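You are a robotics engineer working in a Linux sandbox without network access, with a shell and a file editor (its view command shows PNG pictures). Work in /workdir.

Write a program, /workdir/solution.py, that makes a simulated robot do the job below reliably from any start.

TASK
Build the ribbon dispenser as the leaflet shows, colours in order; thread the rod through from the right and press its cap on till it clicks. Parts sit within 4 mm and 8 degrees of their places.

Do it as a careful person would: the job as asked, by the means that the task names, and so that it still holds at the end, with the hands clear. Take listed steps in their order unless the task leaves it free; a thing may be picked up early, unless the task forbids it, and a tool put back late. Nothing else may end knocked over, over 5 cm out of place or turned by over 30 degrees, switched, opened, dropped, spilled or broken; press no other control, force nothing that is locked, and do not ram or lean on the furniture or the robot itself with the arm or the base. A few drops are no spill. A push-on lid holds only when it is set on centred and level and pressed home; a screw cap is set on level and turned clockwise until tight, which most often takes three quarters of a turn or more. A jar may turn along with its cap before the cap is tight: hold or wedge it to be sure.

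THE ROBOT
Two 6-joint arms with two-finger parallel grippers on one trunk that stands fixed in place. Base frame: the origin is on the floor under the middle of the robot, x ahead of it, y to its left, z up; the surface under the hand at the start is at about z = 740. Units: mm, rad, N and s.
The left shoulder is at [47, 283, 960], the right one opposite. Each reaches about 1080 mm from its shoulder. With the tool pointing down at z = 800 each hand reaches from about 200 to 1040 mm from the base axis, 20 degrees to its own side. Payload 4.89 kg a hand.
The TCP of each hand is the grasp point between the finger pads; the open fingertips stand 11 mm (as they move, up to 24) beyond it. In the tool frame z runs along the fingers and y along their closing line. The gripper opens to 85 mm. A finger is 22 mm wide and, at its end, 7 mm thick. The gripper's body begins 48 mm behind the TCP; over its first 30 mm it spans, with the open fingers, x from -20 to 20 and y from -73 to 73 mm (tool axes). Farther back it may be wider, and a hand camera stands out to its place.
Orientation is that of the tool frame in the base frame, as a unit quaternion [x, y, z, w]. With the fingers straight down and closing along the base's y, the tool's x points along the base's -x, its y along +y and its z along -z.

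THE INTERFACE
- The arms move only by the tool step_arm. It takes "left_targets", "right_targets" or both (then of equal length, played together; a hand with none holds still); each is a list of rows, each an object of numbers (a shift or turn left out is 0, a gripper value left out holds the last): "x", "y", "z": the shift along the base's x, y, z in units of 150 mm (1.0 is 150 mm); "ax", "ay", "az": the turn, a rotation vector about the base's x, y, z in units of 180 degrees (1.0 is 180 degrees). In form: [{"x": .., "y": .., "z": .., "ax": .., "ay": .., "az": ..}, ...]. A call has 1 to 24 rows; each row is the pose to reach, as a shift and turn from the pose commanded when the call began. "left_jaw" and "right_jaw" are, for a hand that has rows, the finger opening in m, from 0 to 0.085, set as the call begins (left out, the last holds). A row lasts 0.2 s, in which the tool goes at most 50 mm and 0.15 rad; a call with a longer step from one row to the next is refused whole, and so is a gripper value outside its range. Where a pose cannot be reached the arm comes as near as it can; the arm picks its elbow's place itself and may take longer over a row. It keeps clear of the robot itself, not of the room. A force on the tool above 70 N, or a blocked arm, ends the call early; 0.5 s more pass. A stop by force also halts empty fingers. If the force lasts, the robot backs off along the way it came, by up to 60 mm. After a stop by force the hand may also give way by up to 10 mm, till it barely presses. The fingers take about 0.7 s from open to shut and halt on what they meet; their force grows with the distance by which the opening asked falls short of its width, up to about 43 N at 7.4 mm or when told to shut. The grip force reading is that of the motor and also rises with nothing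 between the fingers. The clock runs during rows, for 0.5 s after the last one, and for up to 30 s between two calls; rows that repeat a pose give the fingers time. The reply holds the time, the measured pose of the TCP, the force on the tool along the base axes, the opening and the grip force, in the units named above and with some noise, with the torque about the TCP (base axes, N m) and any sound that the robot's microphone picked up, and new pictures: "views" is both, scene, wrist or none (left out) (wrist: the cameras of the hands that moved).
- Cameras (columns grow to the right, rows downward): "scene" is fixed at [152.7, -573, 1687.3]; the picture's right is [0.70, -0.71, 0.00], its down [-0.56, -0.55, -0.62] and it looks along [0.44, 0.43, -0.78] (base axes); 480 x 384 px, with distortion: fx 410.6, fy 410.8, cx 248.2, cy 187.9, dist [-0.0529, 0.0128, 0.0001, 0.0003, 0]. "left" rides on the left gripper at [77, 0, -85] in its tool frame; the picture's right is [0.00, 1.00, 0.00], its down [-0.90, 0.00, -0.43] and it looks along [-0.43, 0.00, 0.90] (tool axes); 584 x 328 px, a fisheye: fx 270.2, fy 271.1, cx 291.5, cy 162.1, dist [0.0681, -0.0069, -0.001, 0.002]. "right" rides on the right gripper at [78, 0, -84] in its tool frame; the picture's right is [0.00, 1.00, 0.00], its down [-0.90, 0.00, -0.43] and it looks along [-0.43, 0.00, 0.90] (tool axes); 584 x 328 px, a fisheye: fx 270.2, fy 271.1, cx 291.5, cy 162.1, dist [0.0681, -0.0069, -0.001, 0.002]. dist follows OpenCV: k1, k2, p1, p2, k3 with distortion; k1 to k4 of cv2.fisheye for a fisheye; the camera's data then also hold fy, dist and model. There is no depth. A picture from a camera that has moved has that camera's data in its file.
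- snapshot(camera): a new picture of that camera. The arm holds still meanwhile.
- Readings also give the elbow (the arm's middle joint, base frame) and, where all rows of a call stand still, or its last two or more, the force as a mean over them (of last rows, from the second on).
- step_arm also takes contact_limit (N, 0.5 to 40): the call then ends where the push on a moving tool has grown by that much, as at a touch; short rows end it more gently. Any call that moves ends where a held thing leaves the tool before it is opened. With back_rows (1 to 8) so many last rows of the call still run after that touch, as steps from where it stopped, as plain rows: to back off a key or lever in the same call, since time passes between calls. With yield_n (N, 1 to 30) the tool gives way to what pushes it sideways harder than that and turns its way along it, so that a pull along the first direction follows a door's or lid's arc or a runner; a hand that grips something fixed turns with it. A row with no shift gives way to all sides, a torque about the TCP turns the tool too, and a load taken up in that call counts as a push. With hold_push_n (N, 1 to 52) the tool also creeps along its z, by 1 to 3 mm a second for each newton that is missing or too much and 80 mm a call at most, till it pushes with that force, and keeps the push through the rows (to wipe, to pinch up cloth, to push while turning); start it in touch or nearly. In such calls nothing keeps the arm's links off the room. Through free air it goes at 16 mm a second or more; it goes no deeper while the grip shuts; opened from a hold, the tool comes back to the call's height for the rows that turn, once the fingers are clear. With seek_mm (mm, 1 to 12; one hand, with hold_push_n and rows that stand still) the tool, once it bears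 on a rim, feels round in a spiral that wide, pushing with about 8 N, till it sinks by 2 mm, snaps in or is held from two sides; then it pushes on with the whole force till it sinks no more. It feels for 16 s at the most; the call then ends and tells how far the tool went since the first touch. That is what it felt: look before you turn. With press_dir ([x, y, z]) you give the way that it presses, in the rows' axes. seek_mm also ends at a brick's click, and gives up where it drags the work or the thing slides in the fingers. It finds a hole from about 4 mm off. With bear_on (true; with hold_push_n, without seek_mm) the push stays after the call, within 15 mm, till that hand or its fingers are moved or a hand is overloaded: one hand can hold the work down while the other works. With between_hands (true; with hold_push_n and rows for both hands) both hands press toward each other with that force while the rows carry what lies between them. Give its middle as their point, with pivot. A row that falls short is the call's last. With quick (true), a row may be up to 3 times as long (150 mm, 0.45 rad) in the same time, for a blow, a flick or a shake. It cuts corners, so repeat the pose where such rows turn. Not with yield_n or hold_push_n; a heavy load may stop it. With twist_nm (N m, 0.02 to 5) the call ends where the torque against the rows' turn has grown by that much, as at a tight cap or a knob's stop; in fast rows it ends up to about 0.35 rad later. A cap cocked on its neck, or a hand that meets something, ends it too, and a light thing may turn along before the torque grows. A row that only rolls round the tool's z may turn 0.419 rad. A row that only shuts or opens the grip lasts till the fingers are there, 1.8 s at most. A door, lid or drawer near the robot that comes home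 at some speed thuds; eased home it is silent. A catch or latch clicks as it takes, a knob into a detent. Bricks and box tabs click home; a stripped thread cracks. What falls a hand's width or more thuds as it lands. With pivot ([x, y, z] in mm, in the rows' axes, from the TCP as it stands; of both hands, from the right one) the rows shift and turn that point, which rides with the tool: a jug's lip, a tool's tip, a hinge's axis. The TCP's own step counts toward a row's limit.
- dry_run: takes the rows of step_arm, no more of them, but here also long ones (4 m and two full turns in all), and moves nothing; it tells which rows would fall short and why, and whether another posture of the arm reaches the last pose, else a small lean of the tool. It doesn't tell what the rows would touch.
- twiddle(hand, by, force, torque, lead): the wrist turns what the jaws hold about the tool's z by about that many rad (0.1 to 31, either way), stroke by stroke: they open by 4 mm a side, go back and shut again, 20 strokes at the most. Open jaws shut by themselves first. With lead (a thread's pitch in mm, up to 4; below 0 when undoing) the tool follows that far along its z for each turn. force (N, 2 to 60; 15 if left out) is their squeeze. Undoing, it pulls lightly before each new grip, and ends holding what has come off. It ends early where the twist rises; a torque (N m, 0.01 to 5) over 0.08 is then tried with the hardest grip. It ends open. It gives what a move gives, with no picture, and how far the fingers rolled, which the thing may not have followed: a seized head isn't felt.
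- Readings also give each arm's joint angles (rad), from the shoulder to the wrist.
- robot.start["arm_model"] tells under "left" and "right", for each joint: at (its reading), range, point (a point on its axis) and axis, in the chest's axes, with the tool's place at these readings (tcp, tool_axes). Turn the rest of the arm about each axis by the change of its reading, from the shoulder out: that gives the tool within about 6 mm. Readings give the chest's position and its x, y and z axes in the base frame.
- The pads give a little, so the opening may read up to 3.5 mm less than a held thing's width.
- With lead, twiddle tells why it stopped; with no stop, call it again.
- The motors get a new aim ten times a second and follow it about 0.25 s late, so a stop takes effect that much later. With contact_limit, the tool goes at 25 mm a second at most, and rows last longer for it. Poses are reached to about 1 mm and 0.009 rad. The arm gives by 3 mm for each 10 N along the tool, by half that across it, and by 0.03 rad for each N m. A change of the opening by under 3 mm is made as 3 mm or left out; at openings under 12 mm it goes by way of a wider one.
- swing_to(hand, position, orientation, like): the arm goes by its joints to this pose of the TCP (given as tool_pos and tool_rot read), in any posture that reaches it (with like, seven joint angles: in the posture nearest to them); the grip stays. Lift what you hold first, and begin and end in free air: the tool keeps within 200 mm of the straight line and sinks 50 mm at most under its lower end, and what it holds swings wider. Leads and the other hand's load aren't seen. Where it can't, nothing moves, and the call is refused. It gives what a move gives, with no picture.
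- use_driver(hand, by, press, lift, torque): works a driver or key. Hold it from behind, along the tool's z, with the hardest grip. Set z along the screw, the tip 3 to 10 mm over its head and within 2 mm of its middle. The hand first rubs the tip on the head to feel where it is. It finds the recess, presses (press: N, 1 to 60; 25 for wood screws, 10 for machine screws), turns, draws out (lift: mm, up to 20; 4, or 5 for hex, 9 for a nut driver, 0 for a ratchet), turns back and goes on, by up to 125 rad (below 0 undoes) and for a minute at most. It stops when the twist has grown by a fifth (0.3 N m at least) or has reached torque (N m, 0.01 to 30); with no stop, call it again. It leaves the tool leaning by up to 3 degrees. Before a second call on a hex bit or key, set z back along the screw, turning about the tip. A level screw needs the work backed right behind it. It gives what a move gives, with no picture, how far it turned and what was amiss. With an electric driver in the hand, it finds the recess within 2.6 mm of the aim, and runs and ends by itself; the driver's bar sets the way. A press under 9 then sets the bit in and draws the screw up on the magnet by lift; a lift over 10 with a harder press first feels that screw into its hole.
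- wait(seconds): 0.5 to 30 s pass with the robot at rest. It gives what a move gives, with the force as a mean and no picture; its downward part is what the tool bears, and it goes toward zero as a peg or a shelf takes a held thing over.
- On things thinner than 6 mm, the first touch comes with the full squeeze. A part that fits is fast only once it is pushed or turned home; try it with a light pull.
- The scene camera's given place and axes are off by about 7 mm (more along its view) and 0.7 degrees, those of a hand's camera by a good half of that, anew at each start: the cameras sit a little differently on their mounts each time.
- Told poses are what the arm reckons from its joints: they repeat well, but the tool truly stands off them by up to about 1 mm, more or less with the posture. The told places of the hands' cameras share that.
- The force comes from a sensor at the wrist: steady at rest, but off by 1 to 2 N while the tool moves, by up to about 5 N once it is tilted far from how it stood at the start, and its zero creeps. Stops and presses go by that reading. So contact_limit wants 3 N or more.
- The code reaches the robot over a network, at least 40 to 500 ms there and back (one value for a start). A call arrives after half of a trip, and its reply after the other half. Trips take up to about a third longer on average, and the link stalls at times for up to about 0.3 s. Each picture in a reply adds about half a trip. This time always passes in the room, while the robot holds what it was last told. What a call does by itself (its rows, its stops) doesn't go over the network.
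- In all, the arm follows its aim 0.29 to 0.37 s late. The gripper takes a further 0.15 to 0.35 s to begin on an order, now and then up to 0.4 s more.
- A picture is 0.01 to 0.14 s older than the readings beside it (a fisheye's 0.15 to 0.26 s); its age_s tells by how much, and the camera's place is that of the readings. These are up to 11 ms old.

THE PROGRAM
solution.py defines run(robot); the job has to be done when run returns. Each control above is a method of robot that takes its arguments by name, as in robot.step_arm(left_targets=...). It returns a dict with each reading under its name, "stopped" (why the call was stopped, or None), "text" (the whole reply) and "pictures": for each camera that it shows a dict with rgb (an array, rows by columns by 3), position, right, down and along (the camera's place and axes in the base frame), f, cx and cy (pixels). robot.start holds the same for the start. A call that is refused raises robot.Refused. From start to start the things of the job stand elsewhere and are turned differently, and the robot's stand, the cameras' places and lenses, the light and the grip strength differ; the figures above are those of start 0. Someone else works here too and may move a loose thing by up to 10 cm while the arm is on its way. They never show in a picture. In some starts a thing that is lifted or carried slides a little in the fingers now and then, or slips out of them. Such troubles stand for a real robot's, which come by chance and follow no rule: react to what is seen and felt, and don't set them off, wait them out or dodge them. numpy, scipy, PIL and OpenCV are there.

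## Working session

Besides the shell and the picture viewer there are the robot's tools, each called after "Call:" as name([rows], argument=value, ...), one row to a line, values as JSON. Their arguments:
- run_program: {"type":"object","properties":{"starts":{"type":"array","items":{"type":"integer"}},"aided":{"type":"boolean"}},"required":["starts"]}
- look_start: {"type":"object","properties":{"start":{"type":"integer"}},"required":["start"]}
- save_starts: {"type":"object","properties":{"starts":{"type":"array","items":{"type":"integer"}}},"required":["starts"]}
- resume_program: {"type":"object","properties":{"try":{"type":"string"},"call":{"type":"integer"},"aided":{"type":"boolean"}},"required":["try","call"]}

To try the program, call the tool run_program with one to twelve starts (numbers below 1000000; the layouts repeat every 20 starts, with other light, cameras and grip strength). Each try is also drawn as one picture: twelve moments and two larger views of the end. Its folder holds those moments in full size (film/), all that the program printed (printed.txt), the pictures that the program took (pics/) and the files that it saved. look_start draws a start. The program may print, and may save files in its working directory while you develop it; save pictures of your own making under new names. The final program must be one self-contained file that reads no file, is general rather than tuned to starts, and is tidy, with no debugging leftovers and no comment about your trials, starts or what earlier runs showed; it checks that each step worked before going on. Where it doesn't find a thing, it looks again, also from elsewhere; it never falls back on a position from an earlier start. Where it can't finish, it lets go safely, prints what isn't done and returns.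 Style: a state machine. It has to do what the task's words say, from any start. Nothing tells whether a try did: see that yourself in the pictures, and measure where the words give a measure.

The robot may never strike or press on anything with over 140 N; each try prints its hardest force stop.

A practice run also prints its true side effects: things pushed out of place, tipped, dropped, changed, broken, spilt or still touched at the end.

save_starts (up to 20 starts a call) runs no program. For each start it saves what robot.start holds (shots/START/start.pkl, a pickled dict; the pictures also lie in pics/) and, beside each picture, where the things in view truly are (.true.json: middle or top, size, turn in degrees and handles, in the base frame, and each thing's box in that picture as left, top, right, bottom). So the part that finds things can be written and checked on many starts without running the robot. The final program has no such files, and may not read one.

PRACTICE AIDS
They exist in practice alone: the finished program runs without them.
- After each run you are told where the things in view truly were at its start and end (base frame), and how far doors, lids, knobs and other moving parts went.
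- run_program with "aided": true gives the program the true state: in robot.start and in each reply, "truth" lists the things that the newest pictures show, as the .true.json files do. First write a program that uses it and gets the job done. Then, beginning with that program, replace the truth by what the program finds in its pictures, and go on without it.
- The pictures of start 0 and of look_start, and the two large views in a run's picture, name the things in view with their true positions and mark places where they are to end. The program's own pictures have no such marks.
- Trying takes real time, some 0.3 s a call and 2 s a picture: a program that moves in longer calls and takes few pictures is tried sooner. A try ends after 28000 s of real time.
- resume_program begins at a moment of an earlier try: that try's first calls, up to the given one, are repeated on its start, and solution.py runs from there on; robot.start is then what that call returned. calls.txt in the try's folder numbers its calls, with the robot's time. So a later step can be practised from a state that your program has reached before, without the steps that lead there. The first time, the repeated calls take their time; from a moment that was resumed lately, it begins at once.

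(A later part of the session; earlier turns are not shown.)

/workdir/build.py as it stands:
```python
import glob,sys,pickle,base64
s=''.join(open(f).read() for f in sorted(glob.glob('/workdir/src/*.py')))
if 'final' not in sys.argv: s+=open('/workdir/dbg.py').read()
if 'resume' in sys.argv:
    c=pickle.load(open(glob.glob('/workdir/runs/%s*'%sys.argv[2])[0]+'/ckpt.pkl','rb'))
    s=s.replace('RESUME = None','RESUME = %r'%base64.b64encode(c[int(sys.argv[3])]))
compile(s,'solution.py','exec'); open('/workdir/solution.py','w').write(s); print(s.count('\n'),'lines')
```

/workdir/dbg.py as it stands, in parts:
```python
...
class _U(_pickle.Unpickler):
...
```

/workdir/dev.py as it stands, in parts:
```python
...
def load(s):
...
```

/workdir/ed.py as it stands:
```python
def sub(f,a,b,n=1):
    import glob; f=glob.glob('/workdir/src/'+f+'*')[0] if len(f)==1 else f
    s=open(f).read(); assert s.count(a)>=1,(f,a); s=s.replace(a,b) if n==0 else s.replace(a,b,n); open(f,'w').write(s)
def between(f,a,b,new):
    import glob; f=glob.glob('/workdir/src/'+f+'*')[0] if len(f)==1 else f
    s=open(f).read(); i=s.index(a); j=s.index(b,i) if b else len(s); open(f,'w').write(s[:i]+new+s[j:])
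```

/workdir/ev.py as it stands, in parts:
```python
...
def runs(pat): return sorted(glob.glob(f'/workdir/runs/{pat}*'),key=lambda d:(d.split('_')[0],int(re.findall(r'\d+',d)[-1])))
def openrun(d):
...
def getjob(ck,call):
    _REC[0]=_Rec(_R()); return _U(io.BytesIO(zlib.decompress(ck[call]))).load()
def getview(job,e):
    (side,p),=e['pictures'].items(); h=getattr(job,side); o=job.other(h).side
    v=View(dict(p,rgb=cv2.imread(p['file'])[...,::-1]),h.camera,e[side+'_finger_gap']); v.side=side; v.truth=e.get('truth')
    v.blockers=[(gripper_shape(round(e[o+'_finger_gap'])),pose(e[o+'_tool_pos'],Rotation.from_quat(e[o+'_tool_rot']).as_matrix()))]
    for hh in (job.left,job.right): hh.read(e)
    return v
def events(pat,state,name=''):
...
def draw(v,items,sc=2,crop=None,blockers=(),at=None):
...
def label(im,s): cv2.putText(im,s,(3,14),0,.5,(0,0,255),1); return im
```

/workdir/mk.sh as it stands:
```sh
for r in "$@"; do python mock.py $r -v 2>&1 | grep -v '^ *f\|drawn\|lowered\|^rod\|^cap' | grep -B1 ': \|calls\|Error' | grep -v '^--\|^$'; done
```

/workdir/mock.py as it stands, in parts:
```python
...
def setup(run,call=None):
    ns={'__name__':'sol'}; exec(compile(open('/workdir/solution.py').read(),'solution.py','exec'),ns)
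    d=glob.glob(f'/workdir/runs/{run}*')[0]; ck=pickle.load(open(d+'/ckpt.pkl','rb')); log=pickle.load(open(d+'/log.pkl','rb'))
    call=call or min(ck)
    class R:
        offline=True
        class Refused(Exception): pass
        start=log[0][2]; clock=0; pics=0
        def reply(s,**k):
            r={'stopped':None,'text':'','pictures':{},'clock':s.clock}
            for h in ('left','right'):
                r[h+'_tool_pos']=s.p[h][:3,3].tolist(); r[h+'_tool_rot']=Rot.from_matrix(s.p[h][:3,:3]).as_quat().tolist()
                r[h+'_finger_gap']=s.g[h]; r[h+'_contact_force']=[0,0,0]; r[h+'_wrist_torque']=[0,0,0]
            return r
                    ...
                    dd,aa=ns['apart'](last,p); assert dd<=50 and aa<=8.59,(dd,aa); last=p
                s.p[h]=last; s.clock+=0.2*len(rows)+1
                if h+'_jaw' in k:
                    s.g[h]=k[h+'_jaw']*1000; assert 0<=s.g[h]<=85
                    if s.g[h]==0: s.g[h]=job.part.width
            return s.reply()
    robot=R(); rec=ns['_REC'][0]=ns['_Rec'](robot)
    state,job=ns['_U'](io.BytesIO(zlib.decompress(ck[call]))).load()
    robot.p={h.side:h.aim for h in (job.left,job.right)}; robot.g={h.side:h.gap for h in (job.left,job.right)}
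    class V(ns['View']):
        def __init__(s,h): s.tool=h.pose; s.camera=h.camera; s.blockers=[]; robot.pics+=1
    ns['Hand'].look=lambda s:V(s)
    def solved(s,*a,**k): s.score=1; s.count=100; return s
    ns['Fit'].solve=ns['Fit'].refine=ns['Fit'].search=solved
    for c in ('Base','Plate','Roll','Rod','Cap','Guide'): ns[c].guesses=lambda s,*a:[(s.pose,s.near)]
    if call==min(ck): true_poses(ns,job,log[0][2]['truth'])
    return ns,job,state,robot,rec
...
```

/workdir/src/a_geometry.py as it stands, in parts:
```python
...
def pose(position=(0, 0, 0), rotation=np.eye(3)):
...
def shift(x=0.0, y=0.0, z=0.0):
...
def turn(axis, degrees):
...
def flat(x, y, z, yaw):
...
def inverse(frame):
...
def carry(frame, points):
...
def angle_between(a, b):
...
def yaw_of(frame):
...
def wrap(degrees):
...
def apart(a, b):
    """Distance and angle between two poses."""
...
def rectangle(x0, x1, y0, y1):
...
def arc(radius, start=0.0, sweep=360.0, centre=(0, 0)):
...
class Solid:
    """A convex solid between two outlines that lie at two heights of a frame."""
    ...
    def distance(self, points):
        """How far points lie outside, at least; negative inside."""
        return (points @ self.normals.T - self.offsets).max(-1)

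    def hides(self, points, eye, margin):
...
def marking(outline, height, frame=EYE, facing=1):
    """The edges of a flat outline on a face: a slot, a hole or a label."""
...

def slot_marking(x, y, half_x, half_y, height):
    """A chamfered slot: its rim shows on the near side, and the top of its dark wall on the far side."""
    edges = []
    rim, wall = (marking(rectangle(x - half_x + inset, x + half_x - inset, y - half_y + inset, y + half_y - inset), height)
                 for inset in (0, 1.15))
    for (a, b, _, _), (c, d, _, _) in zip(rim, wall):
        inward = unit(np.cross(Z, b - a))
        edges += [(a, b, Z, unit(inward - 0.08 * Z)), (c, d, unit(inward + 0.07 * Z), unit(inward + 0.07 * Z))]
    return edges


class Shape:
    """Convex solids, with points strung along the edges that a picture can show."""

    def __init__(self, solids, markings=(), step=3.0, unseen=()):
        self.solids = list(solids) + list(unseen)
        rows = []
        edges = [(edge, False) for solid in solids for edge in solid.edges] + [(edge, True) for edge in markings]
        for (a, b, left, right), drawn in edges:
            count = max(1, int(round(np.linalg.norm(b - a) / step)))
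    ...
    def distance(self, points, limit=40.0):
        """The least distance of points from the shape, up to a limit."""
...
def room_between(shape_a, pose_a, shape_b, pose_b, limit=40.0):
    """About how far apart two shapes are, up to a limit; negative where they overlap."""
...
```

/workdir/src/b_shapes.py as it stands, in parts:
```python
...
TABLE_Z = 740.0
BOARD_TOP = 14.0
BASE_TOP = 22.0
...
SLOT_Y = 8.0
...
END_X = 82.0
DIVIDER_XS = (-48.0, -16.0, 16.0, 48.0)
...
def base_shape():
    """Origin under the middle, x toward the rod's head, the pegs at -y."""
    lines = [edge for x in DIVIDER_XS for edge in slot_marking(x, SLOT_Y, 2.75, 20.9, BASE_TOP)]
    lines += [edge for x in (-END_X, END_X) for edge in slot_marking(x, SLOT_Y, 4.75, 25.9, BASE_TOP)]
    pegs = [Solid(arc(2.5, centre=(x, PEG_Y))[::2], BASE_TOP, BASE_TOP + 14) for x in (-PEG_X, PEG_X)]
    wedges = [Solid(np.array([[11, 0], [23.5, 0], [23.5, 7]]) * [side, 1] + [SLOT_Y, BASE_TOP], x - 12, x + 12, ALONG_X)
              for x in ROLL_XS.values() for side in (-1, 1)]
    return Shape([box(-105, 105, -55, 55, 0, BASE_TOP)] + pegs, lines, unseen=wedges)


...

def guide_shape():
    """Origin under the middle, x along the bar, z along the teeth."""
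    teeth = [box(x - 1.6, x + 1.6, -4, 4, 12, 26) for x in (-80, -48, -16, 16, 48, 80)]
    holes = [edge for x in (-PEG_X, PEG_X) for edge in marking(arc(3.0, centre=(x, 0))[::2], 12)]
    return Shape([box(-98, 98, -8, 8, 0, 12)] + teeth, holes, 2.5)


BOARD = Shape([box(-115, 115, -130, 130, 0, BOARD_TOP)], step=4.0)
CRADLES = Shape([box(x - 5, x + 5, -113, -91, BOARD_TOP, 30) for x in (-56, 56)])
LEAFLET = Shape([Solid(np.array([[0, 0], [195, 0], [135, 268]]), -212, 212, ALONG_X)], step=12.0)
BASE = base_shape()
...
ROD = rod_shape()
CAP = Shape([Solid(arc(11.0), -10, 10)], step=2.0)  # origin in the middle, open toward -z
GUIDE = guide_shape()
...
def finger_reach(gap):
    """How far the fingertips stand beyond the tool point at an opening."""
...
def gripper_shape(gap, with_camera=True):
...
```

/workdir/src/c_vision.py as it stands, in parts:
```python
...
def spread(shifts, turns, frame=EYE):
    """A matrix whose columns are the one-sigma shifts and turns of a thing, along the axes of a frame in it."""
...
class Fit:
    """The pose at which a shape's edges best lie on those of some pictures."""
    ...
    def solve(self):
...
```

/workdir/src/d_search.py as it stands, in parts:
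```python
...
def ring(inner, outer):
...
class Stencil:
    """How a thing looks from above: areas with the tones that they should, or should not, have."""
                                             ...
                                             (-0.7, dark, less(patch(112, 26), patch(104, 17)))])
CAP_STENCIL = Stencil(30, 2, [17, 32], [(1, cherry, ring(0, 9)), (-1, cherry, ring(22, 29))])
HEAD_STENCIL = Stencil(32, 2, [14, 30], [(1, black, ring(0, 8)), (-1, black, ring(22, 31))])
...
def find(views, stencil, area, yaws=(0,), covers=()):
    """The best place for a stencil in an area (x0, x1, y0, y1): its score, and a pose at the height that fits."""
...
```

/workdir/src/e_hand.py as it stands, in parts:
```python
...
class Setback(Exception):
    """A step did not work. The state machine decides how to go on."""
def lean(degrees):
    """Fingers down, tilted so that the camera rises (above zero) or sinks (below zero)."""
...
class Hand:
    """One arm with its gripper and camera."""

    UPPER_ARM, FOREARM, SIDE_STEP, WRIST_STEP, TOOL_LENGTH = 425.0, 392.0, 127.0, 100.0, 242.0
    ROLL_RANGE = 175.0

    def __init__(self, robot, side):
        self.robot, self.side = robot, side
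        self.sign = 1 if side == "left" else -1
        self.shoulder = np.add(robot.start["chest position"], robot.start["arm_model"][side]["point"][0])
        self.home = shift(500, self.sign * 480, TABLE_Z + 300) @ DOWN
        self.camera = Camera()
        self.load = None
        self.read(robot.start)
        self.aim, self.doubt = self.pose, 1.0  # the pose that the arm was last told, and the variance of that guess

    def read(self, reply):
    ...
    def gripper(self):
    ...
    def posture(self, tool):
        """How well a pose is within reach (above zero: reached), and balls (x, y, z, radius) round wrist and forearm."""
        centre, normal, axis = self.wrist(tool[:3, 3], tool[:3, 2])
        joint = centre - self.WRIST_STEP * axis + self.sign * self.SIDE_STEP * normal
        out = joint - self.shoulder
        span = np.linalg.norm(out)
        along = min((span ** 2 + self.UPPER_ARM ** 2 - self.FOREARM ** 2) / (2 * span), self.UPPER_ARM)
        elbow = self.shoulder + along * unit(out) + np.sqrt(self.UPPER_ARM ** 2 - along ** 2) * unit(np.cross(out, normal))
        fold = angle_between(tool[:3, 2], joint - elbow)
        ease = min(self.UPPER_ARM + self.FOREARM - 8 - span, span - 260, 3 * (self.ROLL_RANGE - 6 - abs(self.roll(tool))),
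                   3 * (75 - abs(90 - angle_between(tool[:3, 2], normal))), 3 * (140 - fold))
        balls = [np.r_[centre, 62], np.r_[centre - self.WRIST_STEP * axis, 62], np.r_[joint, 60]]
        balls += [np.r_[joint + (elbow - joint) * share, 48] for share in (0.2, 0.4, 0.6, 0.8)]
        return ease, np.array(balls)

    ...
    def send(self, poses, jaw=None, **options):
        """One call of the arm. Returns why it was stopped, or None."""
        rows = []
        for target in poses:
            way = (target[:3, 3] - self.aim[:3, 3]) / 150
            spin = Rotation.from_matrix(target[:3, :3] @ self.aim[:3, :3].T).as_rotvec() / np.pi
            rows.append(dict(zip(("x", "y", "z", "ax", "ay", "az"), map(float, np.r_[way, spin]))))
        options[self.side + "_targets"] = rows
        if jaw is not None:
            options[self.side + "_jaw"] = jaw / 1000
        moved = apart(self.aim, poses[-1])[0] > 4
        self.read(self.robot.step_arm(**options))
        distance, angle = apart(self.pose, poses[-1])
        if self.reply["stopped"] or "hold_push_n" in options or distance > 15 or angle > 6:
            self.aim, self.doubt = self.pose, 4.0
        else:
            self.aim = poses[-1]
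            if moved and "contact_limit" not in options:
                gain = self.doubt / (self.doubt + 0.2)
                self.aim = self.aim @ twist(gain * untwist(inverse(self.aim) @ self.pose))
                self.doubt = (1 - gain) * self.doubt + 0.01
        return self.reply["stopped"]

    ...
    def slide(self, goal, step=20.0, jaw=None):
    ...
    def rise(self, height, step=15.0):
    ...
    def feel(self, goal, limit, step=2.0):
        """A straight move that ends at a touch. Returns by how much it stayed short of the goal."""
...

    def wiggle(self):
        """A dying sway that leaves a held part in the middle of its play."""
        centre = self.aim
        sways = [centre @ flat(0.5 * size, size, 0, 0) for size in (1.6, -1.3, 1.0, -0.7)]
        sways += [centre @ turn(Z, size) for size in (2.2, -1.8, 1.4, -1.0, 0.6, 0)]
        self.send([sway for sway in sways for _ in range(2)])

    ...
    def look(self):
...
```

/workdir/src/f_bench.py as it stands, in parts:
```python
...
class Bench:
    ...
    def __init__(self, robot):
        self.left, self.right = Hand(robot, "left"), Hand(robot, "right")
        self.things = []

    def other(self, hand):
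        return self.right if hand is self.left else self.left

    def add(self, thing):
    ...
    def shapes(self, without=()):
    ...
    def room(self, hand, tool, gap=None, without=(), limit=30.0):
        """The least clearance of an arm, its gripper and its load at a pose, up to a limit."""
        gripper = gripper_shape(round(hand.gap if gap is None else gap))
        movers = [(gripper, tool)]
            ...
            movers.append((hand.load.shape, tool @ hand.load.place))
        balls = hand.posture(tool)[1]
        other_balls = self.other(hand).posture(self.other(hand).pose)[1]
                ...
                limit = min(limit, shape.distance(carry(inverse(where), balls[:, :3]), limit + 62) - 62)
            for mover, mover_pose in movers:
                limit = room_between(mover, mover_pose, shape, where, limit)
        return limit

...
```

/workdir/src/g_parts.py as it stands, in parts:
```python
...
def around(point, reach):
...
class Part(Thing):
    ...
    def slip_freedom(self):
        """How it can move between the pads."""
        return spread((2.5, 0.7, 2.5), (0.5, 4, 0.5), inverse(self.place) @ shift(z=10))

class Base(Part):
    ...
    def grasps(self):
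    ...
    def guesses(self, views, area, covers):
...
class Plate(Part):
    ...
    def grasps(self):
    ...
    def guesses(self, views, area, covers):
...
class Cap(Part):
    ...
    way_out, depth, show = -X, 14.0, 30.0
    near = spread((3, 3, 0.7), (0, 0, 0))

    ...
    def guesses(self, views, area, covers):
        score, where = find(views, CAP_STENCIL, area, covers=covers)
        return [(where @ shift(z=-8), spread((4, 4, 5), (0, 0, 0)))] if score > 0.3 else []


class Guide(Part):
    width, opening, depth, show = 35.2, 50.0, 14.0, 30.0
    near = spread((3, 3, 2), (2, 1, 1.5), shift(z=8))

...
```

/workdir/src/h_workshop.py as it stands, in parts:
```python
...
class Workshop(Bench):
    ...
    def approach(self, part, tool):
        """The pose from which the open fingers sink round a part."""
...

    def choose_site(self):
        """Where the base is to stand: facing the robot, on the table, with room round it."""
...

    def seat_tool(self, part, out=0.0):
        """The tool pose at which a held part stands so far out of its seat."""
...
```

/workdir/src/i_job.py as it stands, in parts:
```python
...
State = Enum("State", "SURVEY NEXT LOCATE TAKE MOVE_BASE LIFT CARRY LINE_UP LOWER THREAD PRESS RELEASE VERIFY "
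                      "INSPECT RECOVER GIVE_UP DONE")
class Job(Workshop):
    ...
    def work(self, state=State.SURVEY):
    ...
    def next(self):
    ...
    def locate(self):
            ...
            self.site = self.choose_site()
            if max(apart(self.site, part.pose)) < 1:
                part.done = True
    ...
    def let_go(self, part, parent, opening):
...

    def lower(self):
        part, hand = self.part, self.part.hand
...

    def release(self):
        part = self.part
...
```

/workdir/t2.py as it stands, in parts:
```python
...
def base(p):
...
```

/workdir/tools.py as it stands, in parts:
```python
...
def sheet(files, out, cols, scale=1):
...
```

```bash
cd /workdir && python - <<'E'
from ed import *
# plain slot markings again
between('a','def slot_marking','class Shape:','')
sub('b','''    lines = [edge for x in DIVIDER_XS for edge in slot_marking(x, SLOT_Y, 2.75, 20.9, BASE_TOP)]
    lines += [edge for x in (-END_X, END_X) for edge in slot_marking(x, SLOT_Y, 4.75, 25.9, BASE_TOP)]
''','''    mouths = [(x, 2.6, 20.8) for x in DIVIDER_XS] + [(x, 4.6, 25.8) for x in (-END_X, END_X)]
    lines = [edge for x, half_x, half_y in mouths
             for edge in marking(rectangle(x - half_x, x + half_x, SLOT_Y - half_y, SLOT_Y + half_y), BASE_TOP)]
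''')
# arm model
sub('e','''    ROLL_RANGE = 175.0
''','''    ROLL_RANGE, GIRTH = 175.0, 50.0
''')
sub('e','and balls (x, y, z, radius) round wrist and forearm.','and the middles of balls round wrist and forearm.')
between('e','        balls = [np.r_[centre, 62]','        return ease, np.array(balls)','''        housings = ((centre, tool[:3, 2]), (centre - self.WRIST_STEP * axis, axis), (joint, normal))
        balls = [middle + offset * way for middle, way in housings for offset in (-30, 30)]
        balls += [joint + (elbow - joint) * share for share in np.arange(0.1, 1, 0.15)]
''')
between('f','        balls = hand.posture(tool)[1]','            for mover, mover_pose in movers:','''        other, girth = self.other(hand), Hand.GIRTH
        balls, other_balls = hand.posture(tool)[1], other.posture(other.pose)[1]
        limit = min(limit, np.linalg.norm(balls[:, None] - other_balls, axis=2).min() - 2 * girth - 15,
                    balls[:, 2].min() - girth - TABLE_Z)
        limit = gripper.distance(carry(inverse(tool), other_balls), limit + girth) - girth
        for shape, where in movers:
            limit = min(limit, carry(where, shape.skin)[:, 2].min() - TABLE_Z)
        for shape, where in self.shapes([hand.load, *without]) + [other.gripper]:
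            limit = shape.distance(carry(inverse(where), balls), limit + girth) - girth
''')
sub('b','''CAP = Shape([Solid(arc(11.0), -10, 10)], step=2.0)  # origin in the middle, open toward -z''','''CAP = cap_shape()''')
sub('b','def guide_shape():','''def cap_shape():
    """Origin in the middle, open toward -z."""
    return Shape([Solid(arc(11.0), -10, 8.5), Solid(arc(11.0), 8.5, 10, top=arc(9.5))], step=2.0)


def guide_shape():''')
E
python build.py; grep -n "blocked\|did not get" -B6 runs/012_start3/printed.txt | cut -c1-200 | head -30
cat > t11.py <<'E'
from ev import *
import sys
ims=[]
for r in ('011_start0','012'):
  for d,c,job,views in events(r,'LOCATE','cap'):
    part=job.part
    if len(views)<2: continue
    t=[t for t in views[0].truth if t['name']=='rod cap'][0]
    for sh in (CAP,):
        g=part.guesses(views,around(part.middle,130),job.shapes([part]+job.boards))[0]
        f=Fit(views,sh,*g,job.shapes([part])).solve()
        print(d,c,round(f.score,2),f.count,f.pose[:3,3]-t['centre'])
    if len(ims)<12:
      for v in f.views: ims.append(label(draw(v,[(sh,shift(*t['centre']))],8,(400,400)),d[-8:]))
sheet(ims,'v/a.png',4)
E
python t11.py
```

```text
1618 lines
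169-     f63 #256 base v2 sc 0.75 n458 d[0.1, 0.7, 0.0] r[0.0, 0.0, 0.0] err [0.0, -0.3, 0.0] tilt 0 dyaw 0.1
170-     f64 #256 roll v2 sc 0.79 n185 d[0.8, 0.8, 0.9] r[-0.1, 0.2, 0.6] err [0.3, -0.2, 1.3] tilt 90
171-#256 LOCATE purple roll
172-     f65 #260 roll v2 sc 0.92 n364 d[0.3, 0.1, 0.9] r[0.3, -0.4, -0.0] err [-0.7, 1.1, 1.4] tilt 0
173-#260 TAKE purple roll
174-     f66 #262 roll v3 sc 0.89 n508 d[0.2, -0.2, -0.3] r[0.1, 0.3, 0.0] err [-0.8, 1.4, 1.1] tilt 0
175:   #264 stopped in row 12 (right hand): the arm was blocked (forearm on something outside); the commanded pose is now the measured one []
176-TAKE: the fingers met something at the purple roll
177-#265 RECOVER purple roll
178-#265 LOCATE purple roll
179-     f67 #270 roll v2 sc 0.91 n363 d[0.1, -0.3, 1.1] r[0.2, -0.4, -0.0] err [-0.7, 1.2, 1.6] tilt 0
180-#270 TAKE purple roll
181-     f68 #272 roll v3 sc 0.89 n508 d[0.2, -0.2, -0.4] r[-0.1, 0.2, 0.0] err [-0.7, 1.5, 1.2] tilt 0
182:   #274 stopped in row 11 (right hand): the arm was blocked (forearm on something outside); the commanded pose is now the measured one []
183-TAKE: the fingers met something at the purple roll
184-#275 RECOVER purple roll
185-#275 LOCATE purple roll
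186-     f69 #280 roll v2 sc 0.92 n362 d[0.1, -0.4, 1.1] r[0.3, -0.4, 0.0] err [-0.7, 1.1, 1.6] tilt 0
187-#280 TAKE purple roll
188-     f70 #282 roll v3 sc 0.89 n508 d[0.2, -0.2, -0.3] r[-0.0, 0.2, 0.0] err [-0.7, 1.4, 1.3] tilt 0
189:   #284 stopped in row 11 (right hand): the arm was blocked (forearm on something outside); the commanded pose is now the measured one []
011_start0 287 0.88 122 [ 0.74  0.13 -0.18]
012_start6 304 0.87 122 [-0.96 -0.12 -0.98]
012_start6 308 0.88 122 [-1.   0.1 -1.1]
012_start6 312 0.89 122 [-1.05  0.04 -0.86]
012_start7 309 0.85 123 [-0.21 -0.29 -0.53]
012_start7 313 0.83 127 [-0.06 -0.19 -0.25]
012_start7 317 0.85 123 [-0.09 -0.28 -0.32]
012_start8 300 0.84 121 [-0.71  0.28 -0.67]
012_start8 304 0.83 122 [-0.41 -0.   -1.5 ]
012_start8 308 0.83 122 [-0.7   0.15 -1.07]
```

View /workdir/v/a.png

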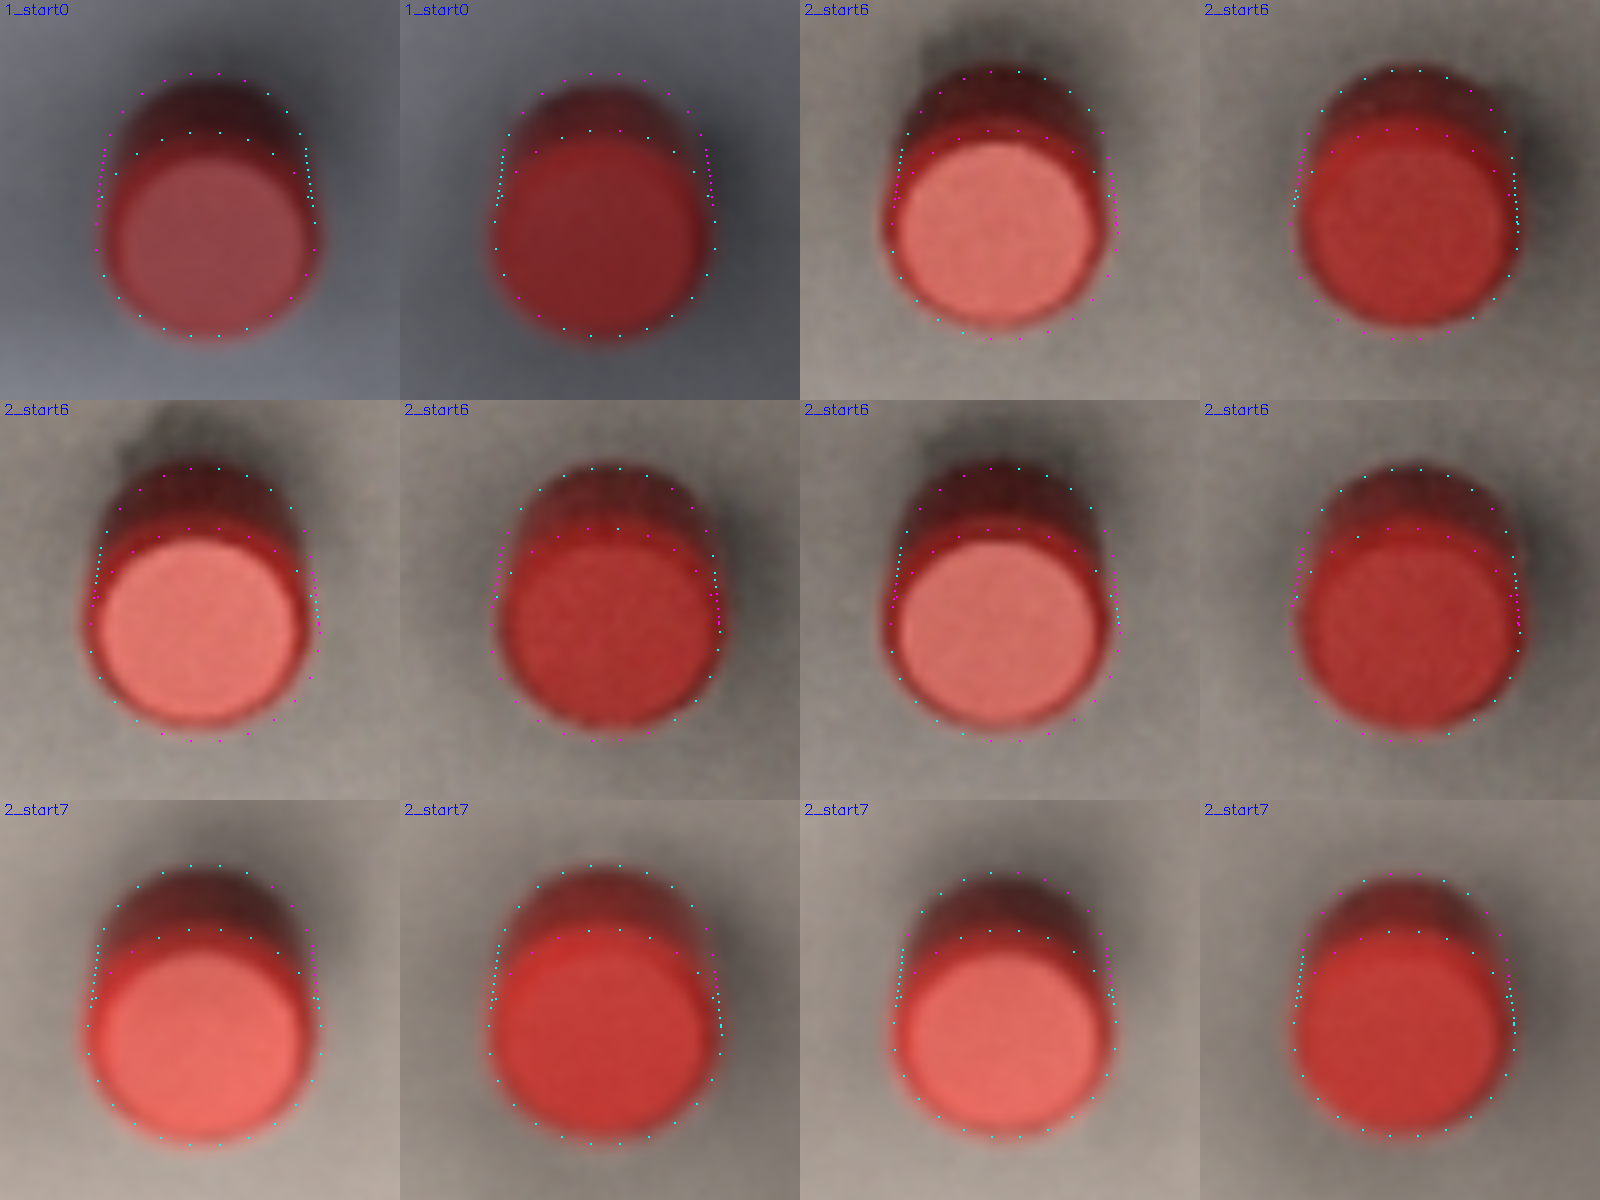

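```bash
cd /workdir && python - <<'E'
from ed import *
sub('b','Solid(arc(11.0), -10, 8.5), Solid(arc(11.0), 8.5, 10, top=arc(9.5))','Solid(arc(11.0), -10, 8), Solid(arc(11.0), 8, 10, top=arc(9.0))')
sub('d','CAP_STENCIL = Stencil(30, 2, [17, 32]','CAP_STENCIL = Stencil(30, 2, [17, 31]')
sub('g','[(where @ shift(z=-8), spread((4, 4, 5), (0, 0, 0)))]','[(where @ shift(z=-7), spread((4, 4, 0.5), (0, 0, 0)))]')
sub('g','near = spread((3, 3, 0.7), (0, 0, 0))','near = spread((3, 3, 0.3), (0, 0, 0))')
sub('g','return spread((2.5, 0.7, 2.5), (0.5, 4, 0.5), inverse(self.place) @ shift(z=10))','return spread((2.5, 0.7, 2.5), (0.2, 4, 0.2), inverse(self.place) @ shift(z=10))')
E
python build.py; python t11.py; python - <<'E'
from ev import *
log,ck=openrun(runs('012_start3')[0]); _,job=getjob(ck,260)
for c in (263,264,274,284):
    e=log[c][2]; job.left.read(e); job.right.read(e); h=job.right
    print(c,job.room(h,h.pose,74,[job.part]), h.posture(h.pose)[1][:7].round(0).tolist())
print(job.base.pose[:3,3])
E
```

```text
1618 lines
011_start0 287 0.87 126 [0.82 0.13 0.04]
012_start6 304 0.5 96 [ -1.6    0.04 -14.13]
012_start6 308 0.39 98 [  2.26   4.04 -13.73]
012_start6 312 0.53 93 [ -1.55   0.15 -14.2 ]
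012_start7 309 0.84 127 [-0.21 -0.29 -0.02]
012_start7 313 0.83 127 [-0.01 -0.19  0.04]
012_start7 317 0.84 127 [-0.04 -0.28  0.01]
012_start8 300 0.83 125 [-0.74  0.29 -0.04]
012_start8 304 0.46 98 [ -0.91   0.17 -14.09]
012_start8 308 0.44 97 [  4.08  -4.06 -13.94]
263 16.577057710879885 [[746.0, -61.0, 975.0], [781.0, -96.0, 941.0], [660.0, -109.0, 885.0], [708.0, -95.0, 918.0], [729.0, -253.0, 902.0], [712.0, -195.0, 902.0], [691.0, -233.0, 926.0]]
264 2.5508677292672814 [[747.0, -62.0, 963.0], [782.0, -96.0, 929.0], [663.0, -109.0, 871.0], [710.0, -95.0, 906.0], [731.0, -253.0, 888.0], [714.0, -195.0, 888.0], [693.0, -232.0, 913.0]]
274 2.534074275026697 [[744.0, -62.0, 963.0], [780.0, -96.0, 930.0], [661.0, -109.0, 871.0], [707.0, -95.0, 906.0], [729.0, -253.0, 888.0], [712.0, -195.0, 888.0], [691.0, -233.0, 913.0]]
284 2.05959900027932 [[743.0, -61.0, 963.0], [778.0, -96.0, 930.0], [660.0, -109.0, 870.0], [706.0, -95.0, 905.0], [728.0, -252.0, 888.0], [711.0, -195.0, 888.0], [690.0, -232.0, 913.0]]
[659.01 -86.3  740.  ]
```

```bash
cd /workdir && python - <<'E'
from ed import *
sub('e','175.0, 50.0','175.0, 53.0')
sub('d','CAP_STENCIL = Stencil(30, 2, [17, 31], [(1, cherry, ring(0, 9)), (-1, cherry, ring(22, 29))])',
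 'CAP_STENCILS = [Stencil(30, 2, [top + 17], [(1, cherry, ring(0, 9)), (-1, cherry, ring(22, 29))]) for top in (0, BOARD_TOP)]')
between('g','        score, where = find(views, CAP_STENCIL','\n\nclass Guide','''        found = [find(views, stencil, area, covers=covers) for stencil in CAP_STENCILS]
        return [(where @ shift(z=-7), spread((4, 4, 0.5), (0, 0, 0))) for score, where in found if score > 0.3]
''')
# partner gives way, seek
sub('e','''        self.load = None
        self.read''','''        self.partner = self.load = None
        self.read''')
sub('e','''        distance, angle = apart(self.pose, poses[-1])
''','''        self.partner.read(self.reply)
        if self.reply["stopped"] and apart(self.partner.aim, self.partner.pose)[0] > 1:
            self.partner.aim, self.partner.doubt = self.partner.pose, 4.0
        distance, angle = apart(self.pose, poses[-1])
''')
sub('e','''    def wiggle(self):''','''    def seek(self, way):
        """Presses the load on the rim that it has met, and feels round for the opening."""
        self.send([self.aim] * 3, hold_push_n=9, seek_mm=3, press_dir=[float(share) for share in way])

    def wiggle(self):''')
sub('f','''        self.things = []

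    def other(self, hand):
        return self.right if hand is self.left else self.left
''','''        self.left.partner, self.right.partner = self.right, self.left
        self.things = []
''')
import re,glob
for f in glob.glob('src/*.py'):
    s=open(f).read(); s=re.sub(r'self\.other\(([\w.]+)\)',r'\1.partner',s); open(f,'w').write(s)
s=open('ev.py').read().replace('o=job.other(h).side',"o='left' if side=='right' else 'right'").replace("return _U(io.BytesIO(zlib.decompress(ck[call]))).load()","s,j=_U(io.BytesIO(zlib.decompress(ck[call]))).load(); j.left.partner,j.right.partner=j.right,j.left; return s,j"); open('ev.py','w').write(s)
s=open('mock.py').read().replace("    robot.p={h.side","    job.left.partner,job.right.partner=job.right,job.left\n    robot.p={h.side"); open('mock.py','w').write(s)

between('h','    def choose_site(self):','    def seat_tool','''    def ease_at(self, site):
        """How well the hands reach all seats with the base at a site."""
        eases = []
        for part in (*self.plates[:2], self.rolls[0], self.rolls[-1], self.rod, self.cap, self.guide):
            grasp = next(part.grasps())[1]
            for out in (0, part.show):
                eases.append(part.hand.posture(site @ shift(*(out * part.way_out)) @ part.seat @ grasp)[0])
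        return min(eases)

    def site_merit(self, site):
        """Rates a place for the base: on the table, clear of the boards, with room round it and within reach."""
        corners = carry(site, BASE.solids[0].corners)
        room = min(40, (corners[:, 0] - np.polyval(self.front, corners[:, 1])).min())
        for shape, where in self.shapes([self.base]):
            between = room_between(BASE, site, shape, where, 120)
            if shape in (BOARD, CRADLES) and site is self.base.pose:
                continue
            if between < 5:
                return -np.inf
            room = min(room, between + {BOARD: 25, CRADLES: 25, LEAFLET: -70}.get(shape, 0))
        ease = self.ease_at(site)
        if room < 5 or ease < 12:
            return -np.inf
        return room + 0.3 * min(ease, 60) - 0.3 * abs(wrap(yaw_of(site) + 90)) - 0.05 * abs(site[0, 3] - 640)

    def choose_site(self):
        """Where the base is to stand, facing the robot; None where it is well placed as it is."""
        here = self.base.pose
        middle = (self.boards[0].middle + self.boards[1].middle) / 2
        sites = [flat(middle[0] + dx, middle[1] + dy, TABLE_Z, yaw)
                 for dx in range(-200, 121, 20) for dy in range(-80, 121, 20) for yaw in (-105, -90, -75)]
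        merits = [self.site_merit(site) - 0.03 * apart(site, here)[0] for site in sites]
        if abs(wrap(yaw_of(here) + 90)) < 22 and self.site_merit(here) > max(max(merits) - 20, 0):
            return None
        if max(merits) == -np.inf:
            raise Setback("no room for the base")
        return sites[int(np.argmax(merits))]

''')
sub('i','if max(apart(self.site, part.pose)) < 1:','if self.site is None:')
between('i','    def lower(self):','    def release(self):','''    def short_of_seat(self, part):
        return (self.base.pose[:3, :3] @ part.way_out) @ (part.hand.pose - self.seat_tool(part))[:3, 3]

    def lower(self):
        part, hand = self.part, self.part.hand
        hand.feel(self.seat_tool(part, -3), 7, 1.5 if part.depth < 30 else 2.5)
        print("lowered", part.name, round(self.short_of_seat(part), 1), hand.force)
        for _ in range(2):
            if 3 < self.short_of_seat(part) < part.depth + 6 and part not in self.rolls:
                before = hand.pose
                hand.seek(-Z)
                print("sought", round(self.short_of_seat(part), 1), (self.base.pose[:3, :3].T @ (hand.pose - before)[:3, 3]).round(1))
        if self.short_of_seat(part) > 3.5:
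            hand.feel(shift(z=part.depth + 5) @ hand.aim, 5, 2.5)
            hand.slide(self.seat_tool(part, part.show))
            raise Setback(f"the {part.name} does not go in")
        return State.RELEASE

    def thread(self):
        part, hand = self.part, self.part.hand
        for out in range(170, -1, -34):
            short = hand.feel(self.seat_tool(part, out), 8, 2)
            print("rod", out, round(short, 1), hand.force, hand.reply[hand.side + "_wrist_torque"])
            if short > 3:
                self.look(hand), self.look(hand.partner)
                hand.feel(self.seat_tool(part, part.show), 12, 4)
                raise Setback("the rod does not go in")
        part.done = True
        return State.NEXT

    def press(self):
        part, hand = self.part, self.part.hand
        clicked = False
        for limit in (12, 30):
            if not clicked:
                hand.feel(self.seat_tool(part, -7), limit, 1)
                clicked = bool(hand.reply.get("heard"))
                print("cap", round(self.short_of_seat(part), 1), hand.force, self.right.force, hand.reply.get("heard"))
        if not clicked:
            hand.slide(self.seat_tool(part, part.show), 4)
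            raise Setback("the cap does not click")
        self.let_go(part, self.base, 40)
        part.place = part.seat
        hand.rise(60)
        self.right.feel(self.seat_tool(self.rod, 0.5), 4, 1)
        self.let_go(self.rod, self.base, 40)
        self.right.rise(60)
        return State.VERIFY

''')
E
python build.py; python t11.py >/dev/null; for i in 1 2 3 4 5 6 7 8 9 10; do echo 012_start$i/; done | head -0; sed -i "s#runs/{run}\*')\[0\]#runs/{run}')[0]#" mock.py; sed -i "s/r={'stopped':None,/r={'heard':'snap','stopped':None,/" mock.py; (bash mk.sh 012_start{1,2,3,4,5} > /tmp/m1 &) ; bash mk.sh 012_start{6,7,8,9,10} > /tmp/m2; sleep 20; cat /tmp/m1 /tmp/m2
```

```text
1655 lines
012_start1 calls 239 pics 89 clock 624 cpu 27
#133 TAKE red roll
TAKE: no way to take the red roll
#135 TAKE red roll
TAKE: no way to take the red roll
#137 TAKE red roll
TAKE: no way to take the red roll
#137 GIVE_UP red roll
Not done: red roll, yellow roll, purple roll, rod, cap, guide
012_start2 calls 137 pics 55 clock 362 cpu 17
012_start3 calls 241 pics 89 clock 632 cpu 26
012_start4 calls 240 pics 89 clock 626 cpu 25
#135 TAKE red roll
TAKE: no way to take the red roll
#137 TAKE red roll
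TAKE: no way to take the red roll
#139 TAKE red roll
TAKE: no way to take the red roll
#139 GIVE_UP red roll
Not done: red roll, yellow roll, purple roll, rod, cap, guide
012_start5 calls 139 pics 55 clock 366 cpu 18
012_start6 calls 239 pics 89 clock 625 cpu 27
#100 TAKE white roll
TAKE: no way to take the white roll
#102 TAKE white roll
TAKE: no way to take the white roll
#104 TAKE white roll
TAKE: no way to take the white roll
#104 GIVE_UP white roll
Not done: white roll, green roll, red roll, yellow roll, purple roll, rod, cap, guide
012_start7 calls 104 pics 41 clock 268 cpu 17
012_start8 calls 227 pics 86 clock 593 cpu 23
012_start9 calls 238 pics 89 clock 621 cpu 25
012_start10 calls 239 pics 89 clock 625 cpu 26
```

```bash
cd /workdir && cat > t12.py <<'E'
import sys,mock,io,contextlib,numpy as np
np.set_printoptions(precision=0,suppress=True,linewidth=200)
ns,job,state,robot,rec=mock.setup(sys.argv[1]); g=type('G',(),ns)
with contextlib.redirect_stdout(io.StringIO()): job.work(state)
globals().update({k:v for k,v in ns.items() if k[0]!='_'})
part=job.part; hand=part.hand; print(part.name,part.pose[:3,3],part.pose[:3,2]*100,'base',job.base.pose[:3,3],yaw_of(job.base.pose))
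for symmetry,grasp,cost in part.grasps():
    tool=part.pose@symmetry@grasp; final=job.base.pose@part.seat@grasp; above=job.approach(part,tool)
    e=[hand.posture(w)[0] for w in (tool,above,final)]
    if min(e)<0 or angle_between(tool[:3,2],-Z)>72: continue
    r={t.name:round(job.room(hand,tool,part.opening,[x for x in job.things if x is not t],15),1) for t in job.things if t is not part}
    print(round(yaw_of(symmetry)),np.array(e),round(job.room(hand,tool,part.opening,job.things,15),1),{k:v for k,v in r.items() if v<2})
E
for s in 2 5 7; do python t12.py 012_start$s; done
```

```text
red roll [ 915. -358.  752.] [  0.   0. 100.] base [747.  50. 740.] -89.99999999999999
90 [ 17.  17. 124.] 5.2 {'ribbon board': np.float64(-6.6)}
105 [ 61.  61. 124.] 5.2 {'ribbon board': np.float64(-6.6)}
120 [ 76.  76. 124.] 5.2 {'ribbon board': np.float64(-4.7)}
135 [ 75.  75. 124.] 5.2 {'rod': np.float64(-5.9), 'ribbon board': np.float64(-0.8), 'cradles': np.float64(-7.8)}
150 [ 29.  29. 124.] 5.2 {'rod': np.float64(-23.3), 'ribbon board': np.float64(-5.3), 'cradles': np.float64(-6.3)}
-165 [ 13.  13. 124.] 5.2 {'rod': np.float64(-18.2), 'ribbon board': np.float64(-8.4)}
-150 [ 55.  55. 124.] 5.2 {'ribbon board': np.float64(-2.8)}
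-135 [ 85.  85. 124.] 5.2 {'ribbon board': np.float64(-6.6)}
-120 [ 65.  65. 124.] 5.2 {'ribbon board': np.float64(-6.6)}
-105 [ 61.  61. 124.] 5.2 {'ribbon board': np.float64(-6.6)}
-90 [ 41.  41. 124.] 5.2 {'ribbon board': np.float64(-6.5)}
red roll [ 388. -384.  752.] [  0.   0. 100.] base [605. -20. 740.] -89.99999999999999
0 [153. 132. 123.] 5.2 {'rod': np.float64(-7.2), 'yellow roll': np.float64(-8.2), 'cradles': np.float64(1.5)}
15 [157. 136. 123.] 5.2 {'rod': np.float64(-12.1), 'yellow roll': np.float64(-4.8), 'ribbon board': np.float64(0.8), 'cradles': np.float64(-3.8)}
30 [156. 146. 123.] 5.2 {'rod': np.float64(-2.9), 'ribbon board': np.float64(-3.9), 'cradles': np.float64(-7.0)}
45 [134. 134. 123.] 5.2 {'rod': np.float64(-2.7), 'ribbon board': np.float64(-6.2), 'cradles': np.float64(-7.4)}
60 [112. 112. 123.] 5.2 {'rod': np.float64(-2.4), 'ribbon board': np.float64(-6.6), 'cradles': np.float64(-5.7)}
75 [ 91.  91. 123.] 5.2 {'rod': np.float64(-2.6), 'ribbon board': np.float64(-6.6), 'cradles': np.float64(-4.8)}
90 [ 40.  42. 123.] 5.2 {'ribbon board': np.float64(-6.6)}
-90 [ 21.  29. 123.] 5.2 {'rod': np.float64(-12.5), 'ribbon board': np.float64(-6.6), 'cradles': np.float64(0.1)}
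-75 [ 74.  81. 123.] 5.2 {'rod': np.float64(-6.7), 'ribbon board': np.float64(-6.6), 'cradles': np.float64(-5.9)}
-60 [119. 126. 123.] 5.2 {'rod': np.float64(-2.3), 'ribbon board': np.float64(-6.6), 'cradles': np.float64(-7.6)}
-45 [155. 146. 123.] 5.2 {'rod': np.float64(-2.9), 'ribbon board': np.float64(-6.6), 'cradles': np.float64(-4.4)}
-30 [159. 137. 123.] 5.2 {'rod': np.float64(-2.9), 'ribbon board': np.float64(-4.1), 'cradles': np.float64(1.3)}
-15 [154. 132. 123.] 5.2 {'rod': np.float64(-2.8), 'yellow roll': np.float64(-5.5), 'ribbon board': np.float64(-0.6)}
white roll [ 809. -488.  752.] [  0.   0. 100.] base [653. -84. 740.] -89.99999999999999
60 [ 38.  36. 122.] 5.2 {'ribbon board': np.float64(-3.2)}
75 [ 69.  69. 122.] 5.2 {'ribbon board': np.float64(-6.6)}
90 [ 60.  60. 122.] 5.2 {'ribbon board': np.float64(-6.6)}
105 [ 67.  67. 122.] 5.2 {'ribbon board': np.float64(-6.6)}
120 [ 91.  91. 122.] 5.2 {'ribbon board': np.float64(-4.4)}
135 [ 46.  46. 122.] 5.2 {'rod': np.float64(-16.5), 'yellow roll': np.float64(-3.7), 'ribbon board': np.float64(-2.1), 'cradles': np.float64(-17.3)}
150 [  4.   4. 122.] 4.3 {'rod': np.float64(-27.4), 'ribbon board': np.float64(-9.7), 'cradles': np.float64(-7.4)}
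180 [  4.   4. 122.] 4.3 {'rod': np.float64(-29.7), 'ribbon board': np.float64(-9.7), 'cradles': np.float64(-16.2)}
-165 [ 46.  46. 122.] 5.2 {'rod': np.float64(-12.8), 'ribbon board': np.float64(-1.1)}
-150 [ 90.  90. 122.] 5.2 {'ribbon board': np.float64(-3.6)}
-135 [ 67.  67. 122.] 5.2 {'ribbon board': np.float64(-5.2)}
-120 [ 60.  60. 122.] 5.2 {'ribbon board': np.float64(-6.6)}
-105 [ 69.  69. 122.] 5.2 {'ribbon board': np.float64(-6.6)}
-90 [ 89.  89. 122.] 5.2 {'ribbon board': np.float64(-6.5)}
-75 [ 42.  39. 122.] 5.2 {'ribbon board': np.float64(-3.3)}
```

```bash
cd /workdir && cat > t13.py <<'E'
from ev import *
import sys
for d in runs('011_start0')+runs('012'):
    log,ck=openrun(d)
    for m in re.finditer(r'#(\d+) (LIFT|CARRY) (\w+ roll)',open(d+'/printed.txt').read()):
        c=int(m[1]); _,job=getjob(ck,c); h=job.right; e=log[c][2]; h.read(e)
        balls=h.posture(h.pose)[1]
        r=min((sh.distance(carry(inverse(w),balls),90)-53,n) for n,(sh,w) in zip([t.name for t in job.things if t is not job.part],job.shapes([job.part])))
        t=balls[:,2].min()-53-740
        if min(r[0],t)<10: print(d[-8:],c,m[3],round(r[0],1),r[1],round(t,1))
E
python t13.py
```

```text
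2_start7 167 white roll -12.3 rod 15.4
```

```bash
cd /workdir && python - <<'E'
from ed import *
sub('a','''        return (points @ self.normals.T - self.offsets).max(-1)
''','''        heights = points @ self.normals.T - self.offsets
        aside, beyond = heights[:, :-2].max(1), heights[:, -2:].max(1)
        return np.where(np.minimum(aside, beyond) > 0, np.hypot(aside, beyond), np.maximum(aside, beyond))
''')
E
python build.py; python t13.py; cat > t14.py <<'E'
from ev import *
log,ck=openrun(runs('011_start0')[0]); txt=open(runs('011_start0')[0]+'/printed.txt').read()
for m in re.finditer(r'#(\d+) LOCATE (\w+ roll)',txt):
    _,job=getjob(ck,int(m[1])); part=next(p for p in job.parts if not p.done); h=job.right; job.left.pose=job.left.home
    print(part.name)
    for flip in (0,180):
      for sgn in (1,-1):
        row=[]
        for t in (30,35,40,45,50,55,60):
            grasp=shift(z=1.5)@lean(sgn*t)@shift(z=3.5-finger_reach(56))
            seat=job.base.pose@part.seat@turn(X,flip)@turn(Z,0)
            best=None
            for yaw in (0,180):
                tool=seat@turn(Z,yaw)@grasp
                if tool[2,2]<0: break
            pick=shift(600,0,752.5)@turn(Z,90)@grasp
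            low=carry(pick,gripper_shape(74).skin)[:,2].min()-740
            row.append('%5.1f/%4.0f/%3.0f'%(min(job.room(h,tool,g,[part],20) for g in (56,68)),h.posture(tool)[0],low))
        print('  flip',flip,'cam',sgn,' '.join(row))
E
python t14.py
```

```text
1657 lines
2_start7 167 white roll -1.5 rod 15.4
white roll
  flip 0 cam 1  -5.4/  77/ 10 -13.3/  89/  9 -11.6/ 102/  8 -10.4/ 115/  7  -6.7/ 128/  6   4.7/ 142/  6   4.5/ 154/  5
  flip 0 cam -1  -7.0/  77/ 10  -7.9/  89/  9  -1.3/ 102/  8   5.3/ 111/  7   4.8/ 113/  4   4.7/ 114/ -7   4.5/ 114/-18
  flip 180 cam 1   3.0/ -18/ 10   3.0/  -0/  9   3.0/  18/  8   3.0/  37/  7   3.0/  54/  6   3.0/  61/  6   3.0/  68/  5
  flip 180 cam -1   3.0/ -18/ 10   3.0/  -0/  9   3.0/  18/  8   3.0/  37/  7   3.0/  56/  4   3.0/  76/ -7   3.0/  95/-18
green roll
  flip 0 cam 1  -4.0/  70/ 10   5.4/  84/  9   5.2/  97/  8   4.9/ 111/  7   6.7/ 125/  6   8.0/ 138/  6   8.0/ 152/  5
  flip 0 cam -1  -5.1/  70/ 10  -9.5/  84/  9  -4.5/  97/  8   3.1/ 111/  7   8.0/ 122/  4   8.0/ 123/ -7   8.0/ 122/-18
  flip 180 cam 1  -1.8/  12/ 10  -0.2/  30/  9   0.1/  42/  8   0.3/  50/  7   0.3/  58/  6   0.9/  65/  6   1.4/  72/  5
  flip 180 cam -1  -1.8/  12/ 10  -0.2/  30/  9   0.1/  48/  8   0.3/  66/  7   0.3/  85/  4   0.9/ 105/ -7   1.4/ 124/-18
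red roll
  flip 0 cam 1  -3.4/  64/ 10   3.4/  78/  9   7.2/  93/  8   7.6/ 107/  7   8.0/ 121/  6   8.0/ 135/  6   8.0/ 149/  5
  flip 0 cam -1  -3.4/  64/ 10   3.4/  78/  9   7.2/  93/  8   7.6/ 107/  7   8.0/ 121/  4   8.0/ 132/ -7   8.0/ 131/-18
  flip 180 cam 1  -9.8/  27/ 10  -7.8/  37/  9  -2.4/  45/  8   0.3/  54/  7   0.3/  62/  6   0.9/  69/  6   1.4/  77/  5
  flip 180 cam -1  -9.8/  41/ 10  -7.8/  59/  9  -2.4/  77/  8   0.3/  95/  7   0.3/ 114/  4   0.9/ 133/ -7   1.4/ 153/-18
yellow roll
  flip 0 cam 1  -1.8/  59/ 10  -0.2/  73/  9   2.3/  88/  8   5.1/ 103/  7   7.7/ 118/  6   8.0/ 132/  6   8.0/ 147/  5
  flip 0 cam -1  -1.8/  59/ 10  -0.2/  73/  9   2.3/  88/  8   5.1/ 103/  7   7.7/ 118/  4   8.0/ 132/ -7   8.0/ 141/-18
  flip 180 cam 1  -9.8/  30/ 10  -7.8/  40/  9  -2.4/  49/  8   0.3/  58/  7   0.3/  66/  6   0.9/  74/  6   1.4/  82/  5
  flip 180 cam -1  -9.8/  71/ 10  -9.5/  88/  9  -5.2/ 106/  8  -0.4/ 124/  7   0.3/ 143/  4   0.9/ 158/ -7   1.4/ 166/-18
purple roll
  flip 0 cam 1   3.0/  53/ 10   3.0/  69/  9   3.0/  84/  8   3.0/  97/  7   3.0/ 106/  6   3.0/ 117/  6   3.0/ 129/  5
  flip 0 cam -1   3.0/  53/ 10   3.0/  69/  9   3.0/  84/  8   3.0/  97/  7   3.0/ 106/  4   3.0/ 117/ -7   3.0/ 129/-18
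  flip 180 cam 1 -11.9/  33/ 10 -13.3/  43/  9 -12.7/  53/  8 -13.1/  62/  7 -10.1/  71/  6  -3.9/  79/  6   1.4/  87/  5
  flip 180 cam -1  -9.8/  87/ 10  -8.4/ 103/  9  -5.2/ 120/  8  -0.4/ 137/  7   0.3/ 149/  4   0.9/ 156/ -7   1.4/ 164/-18
```

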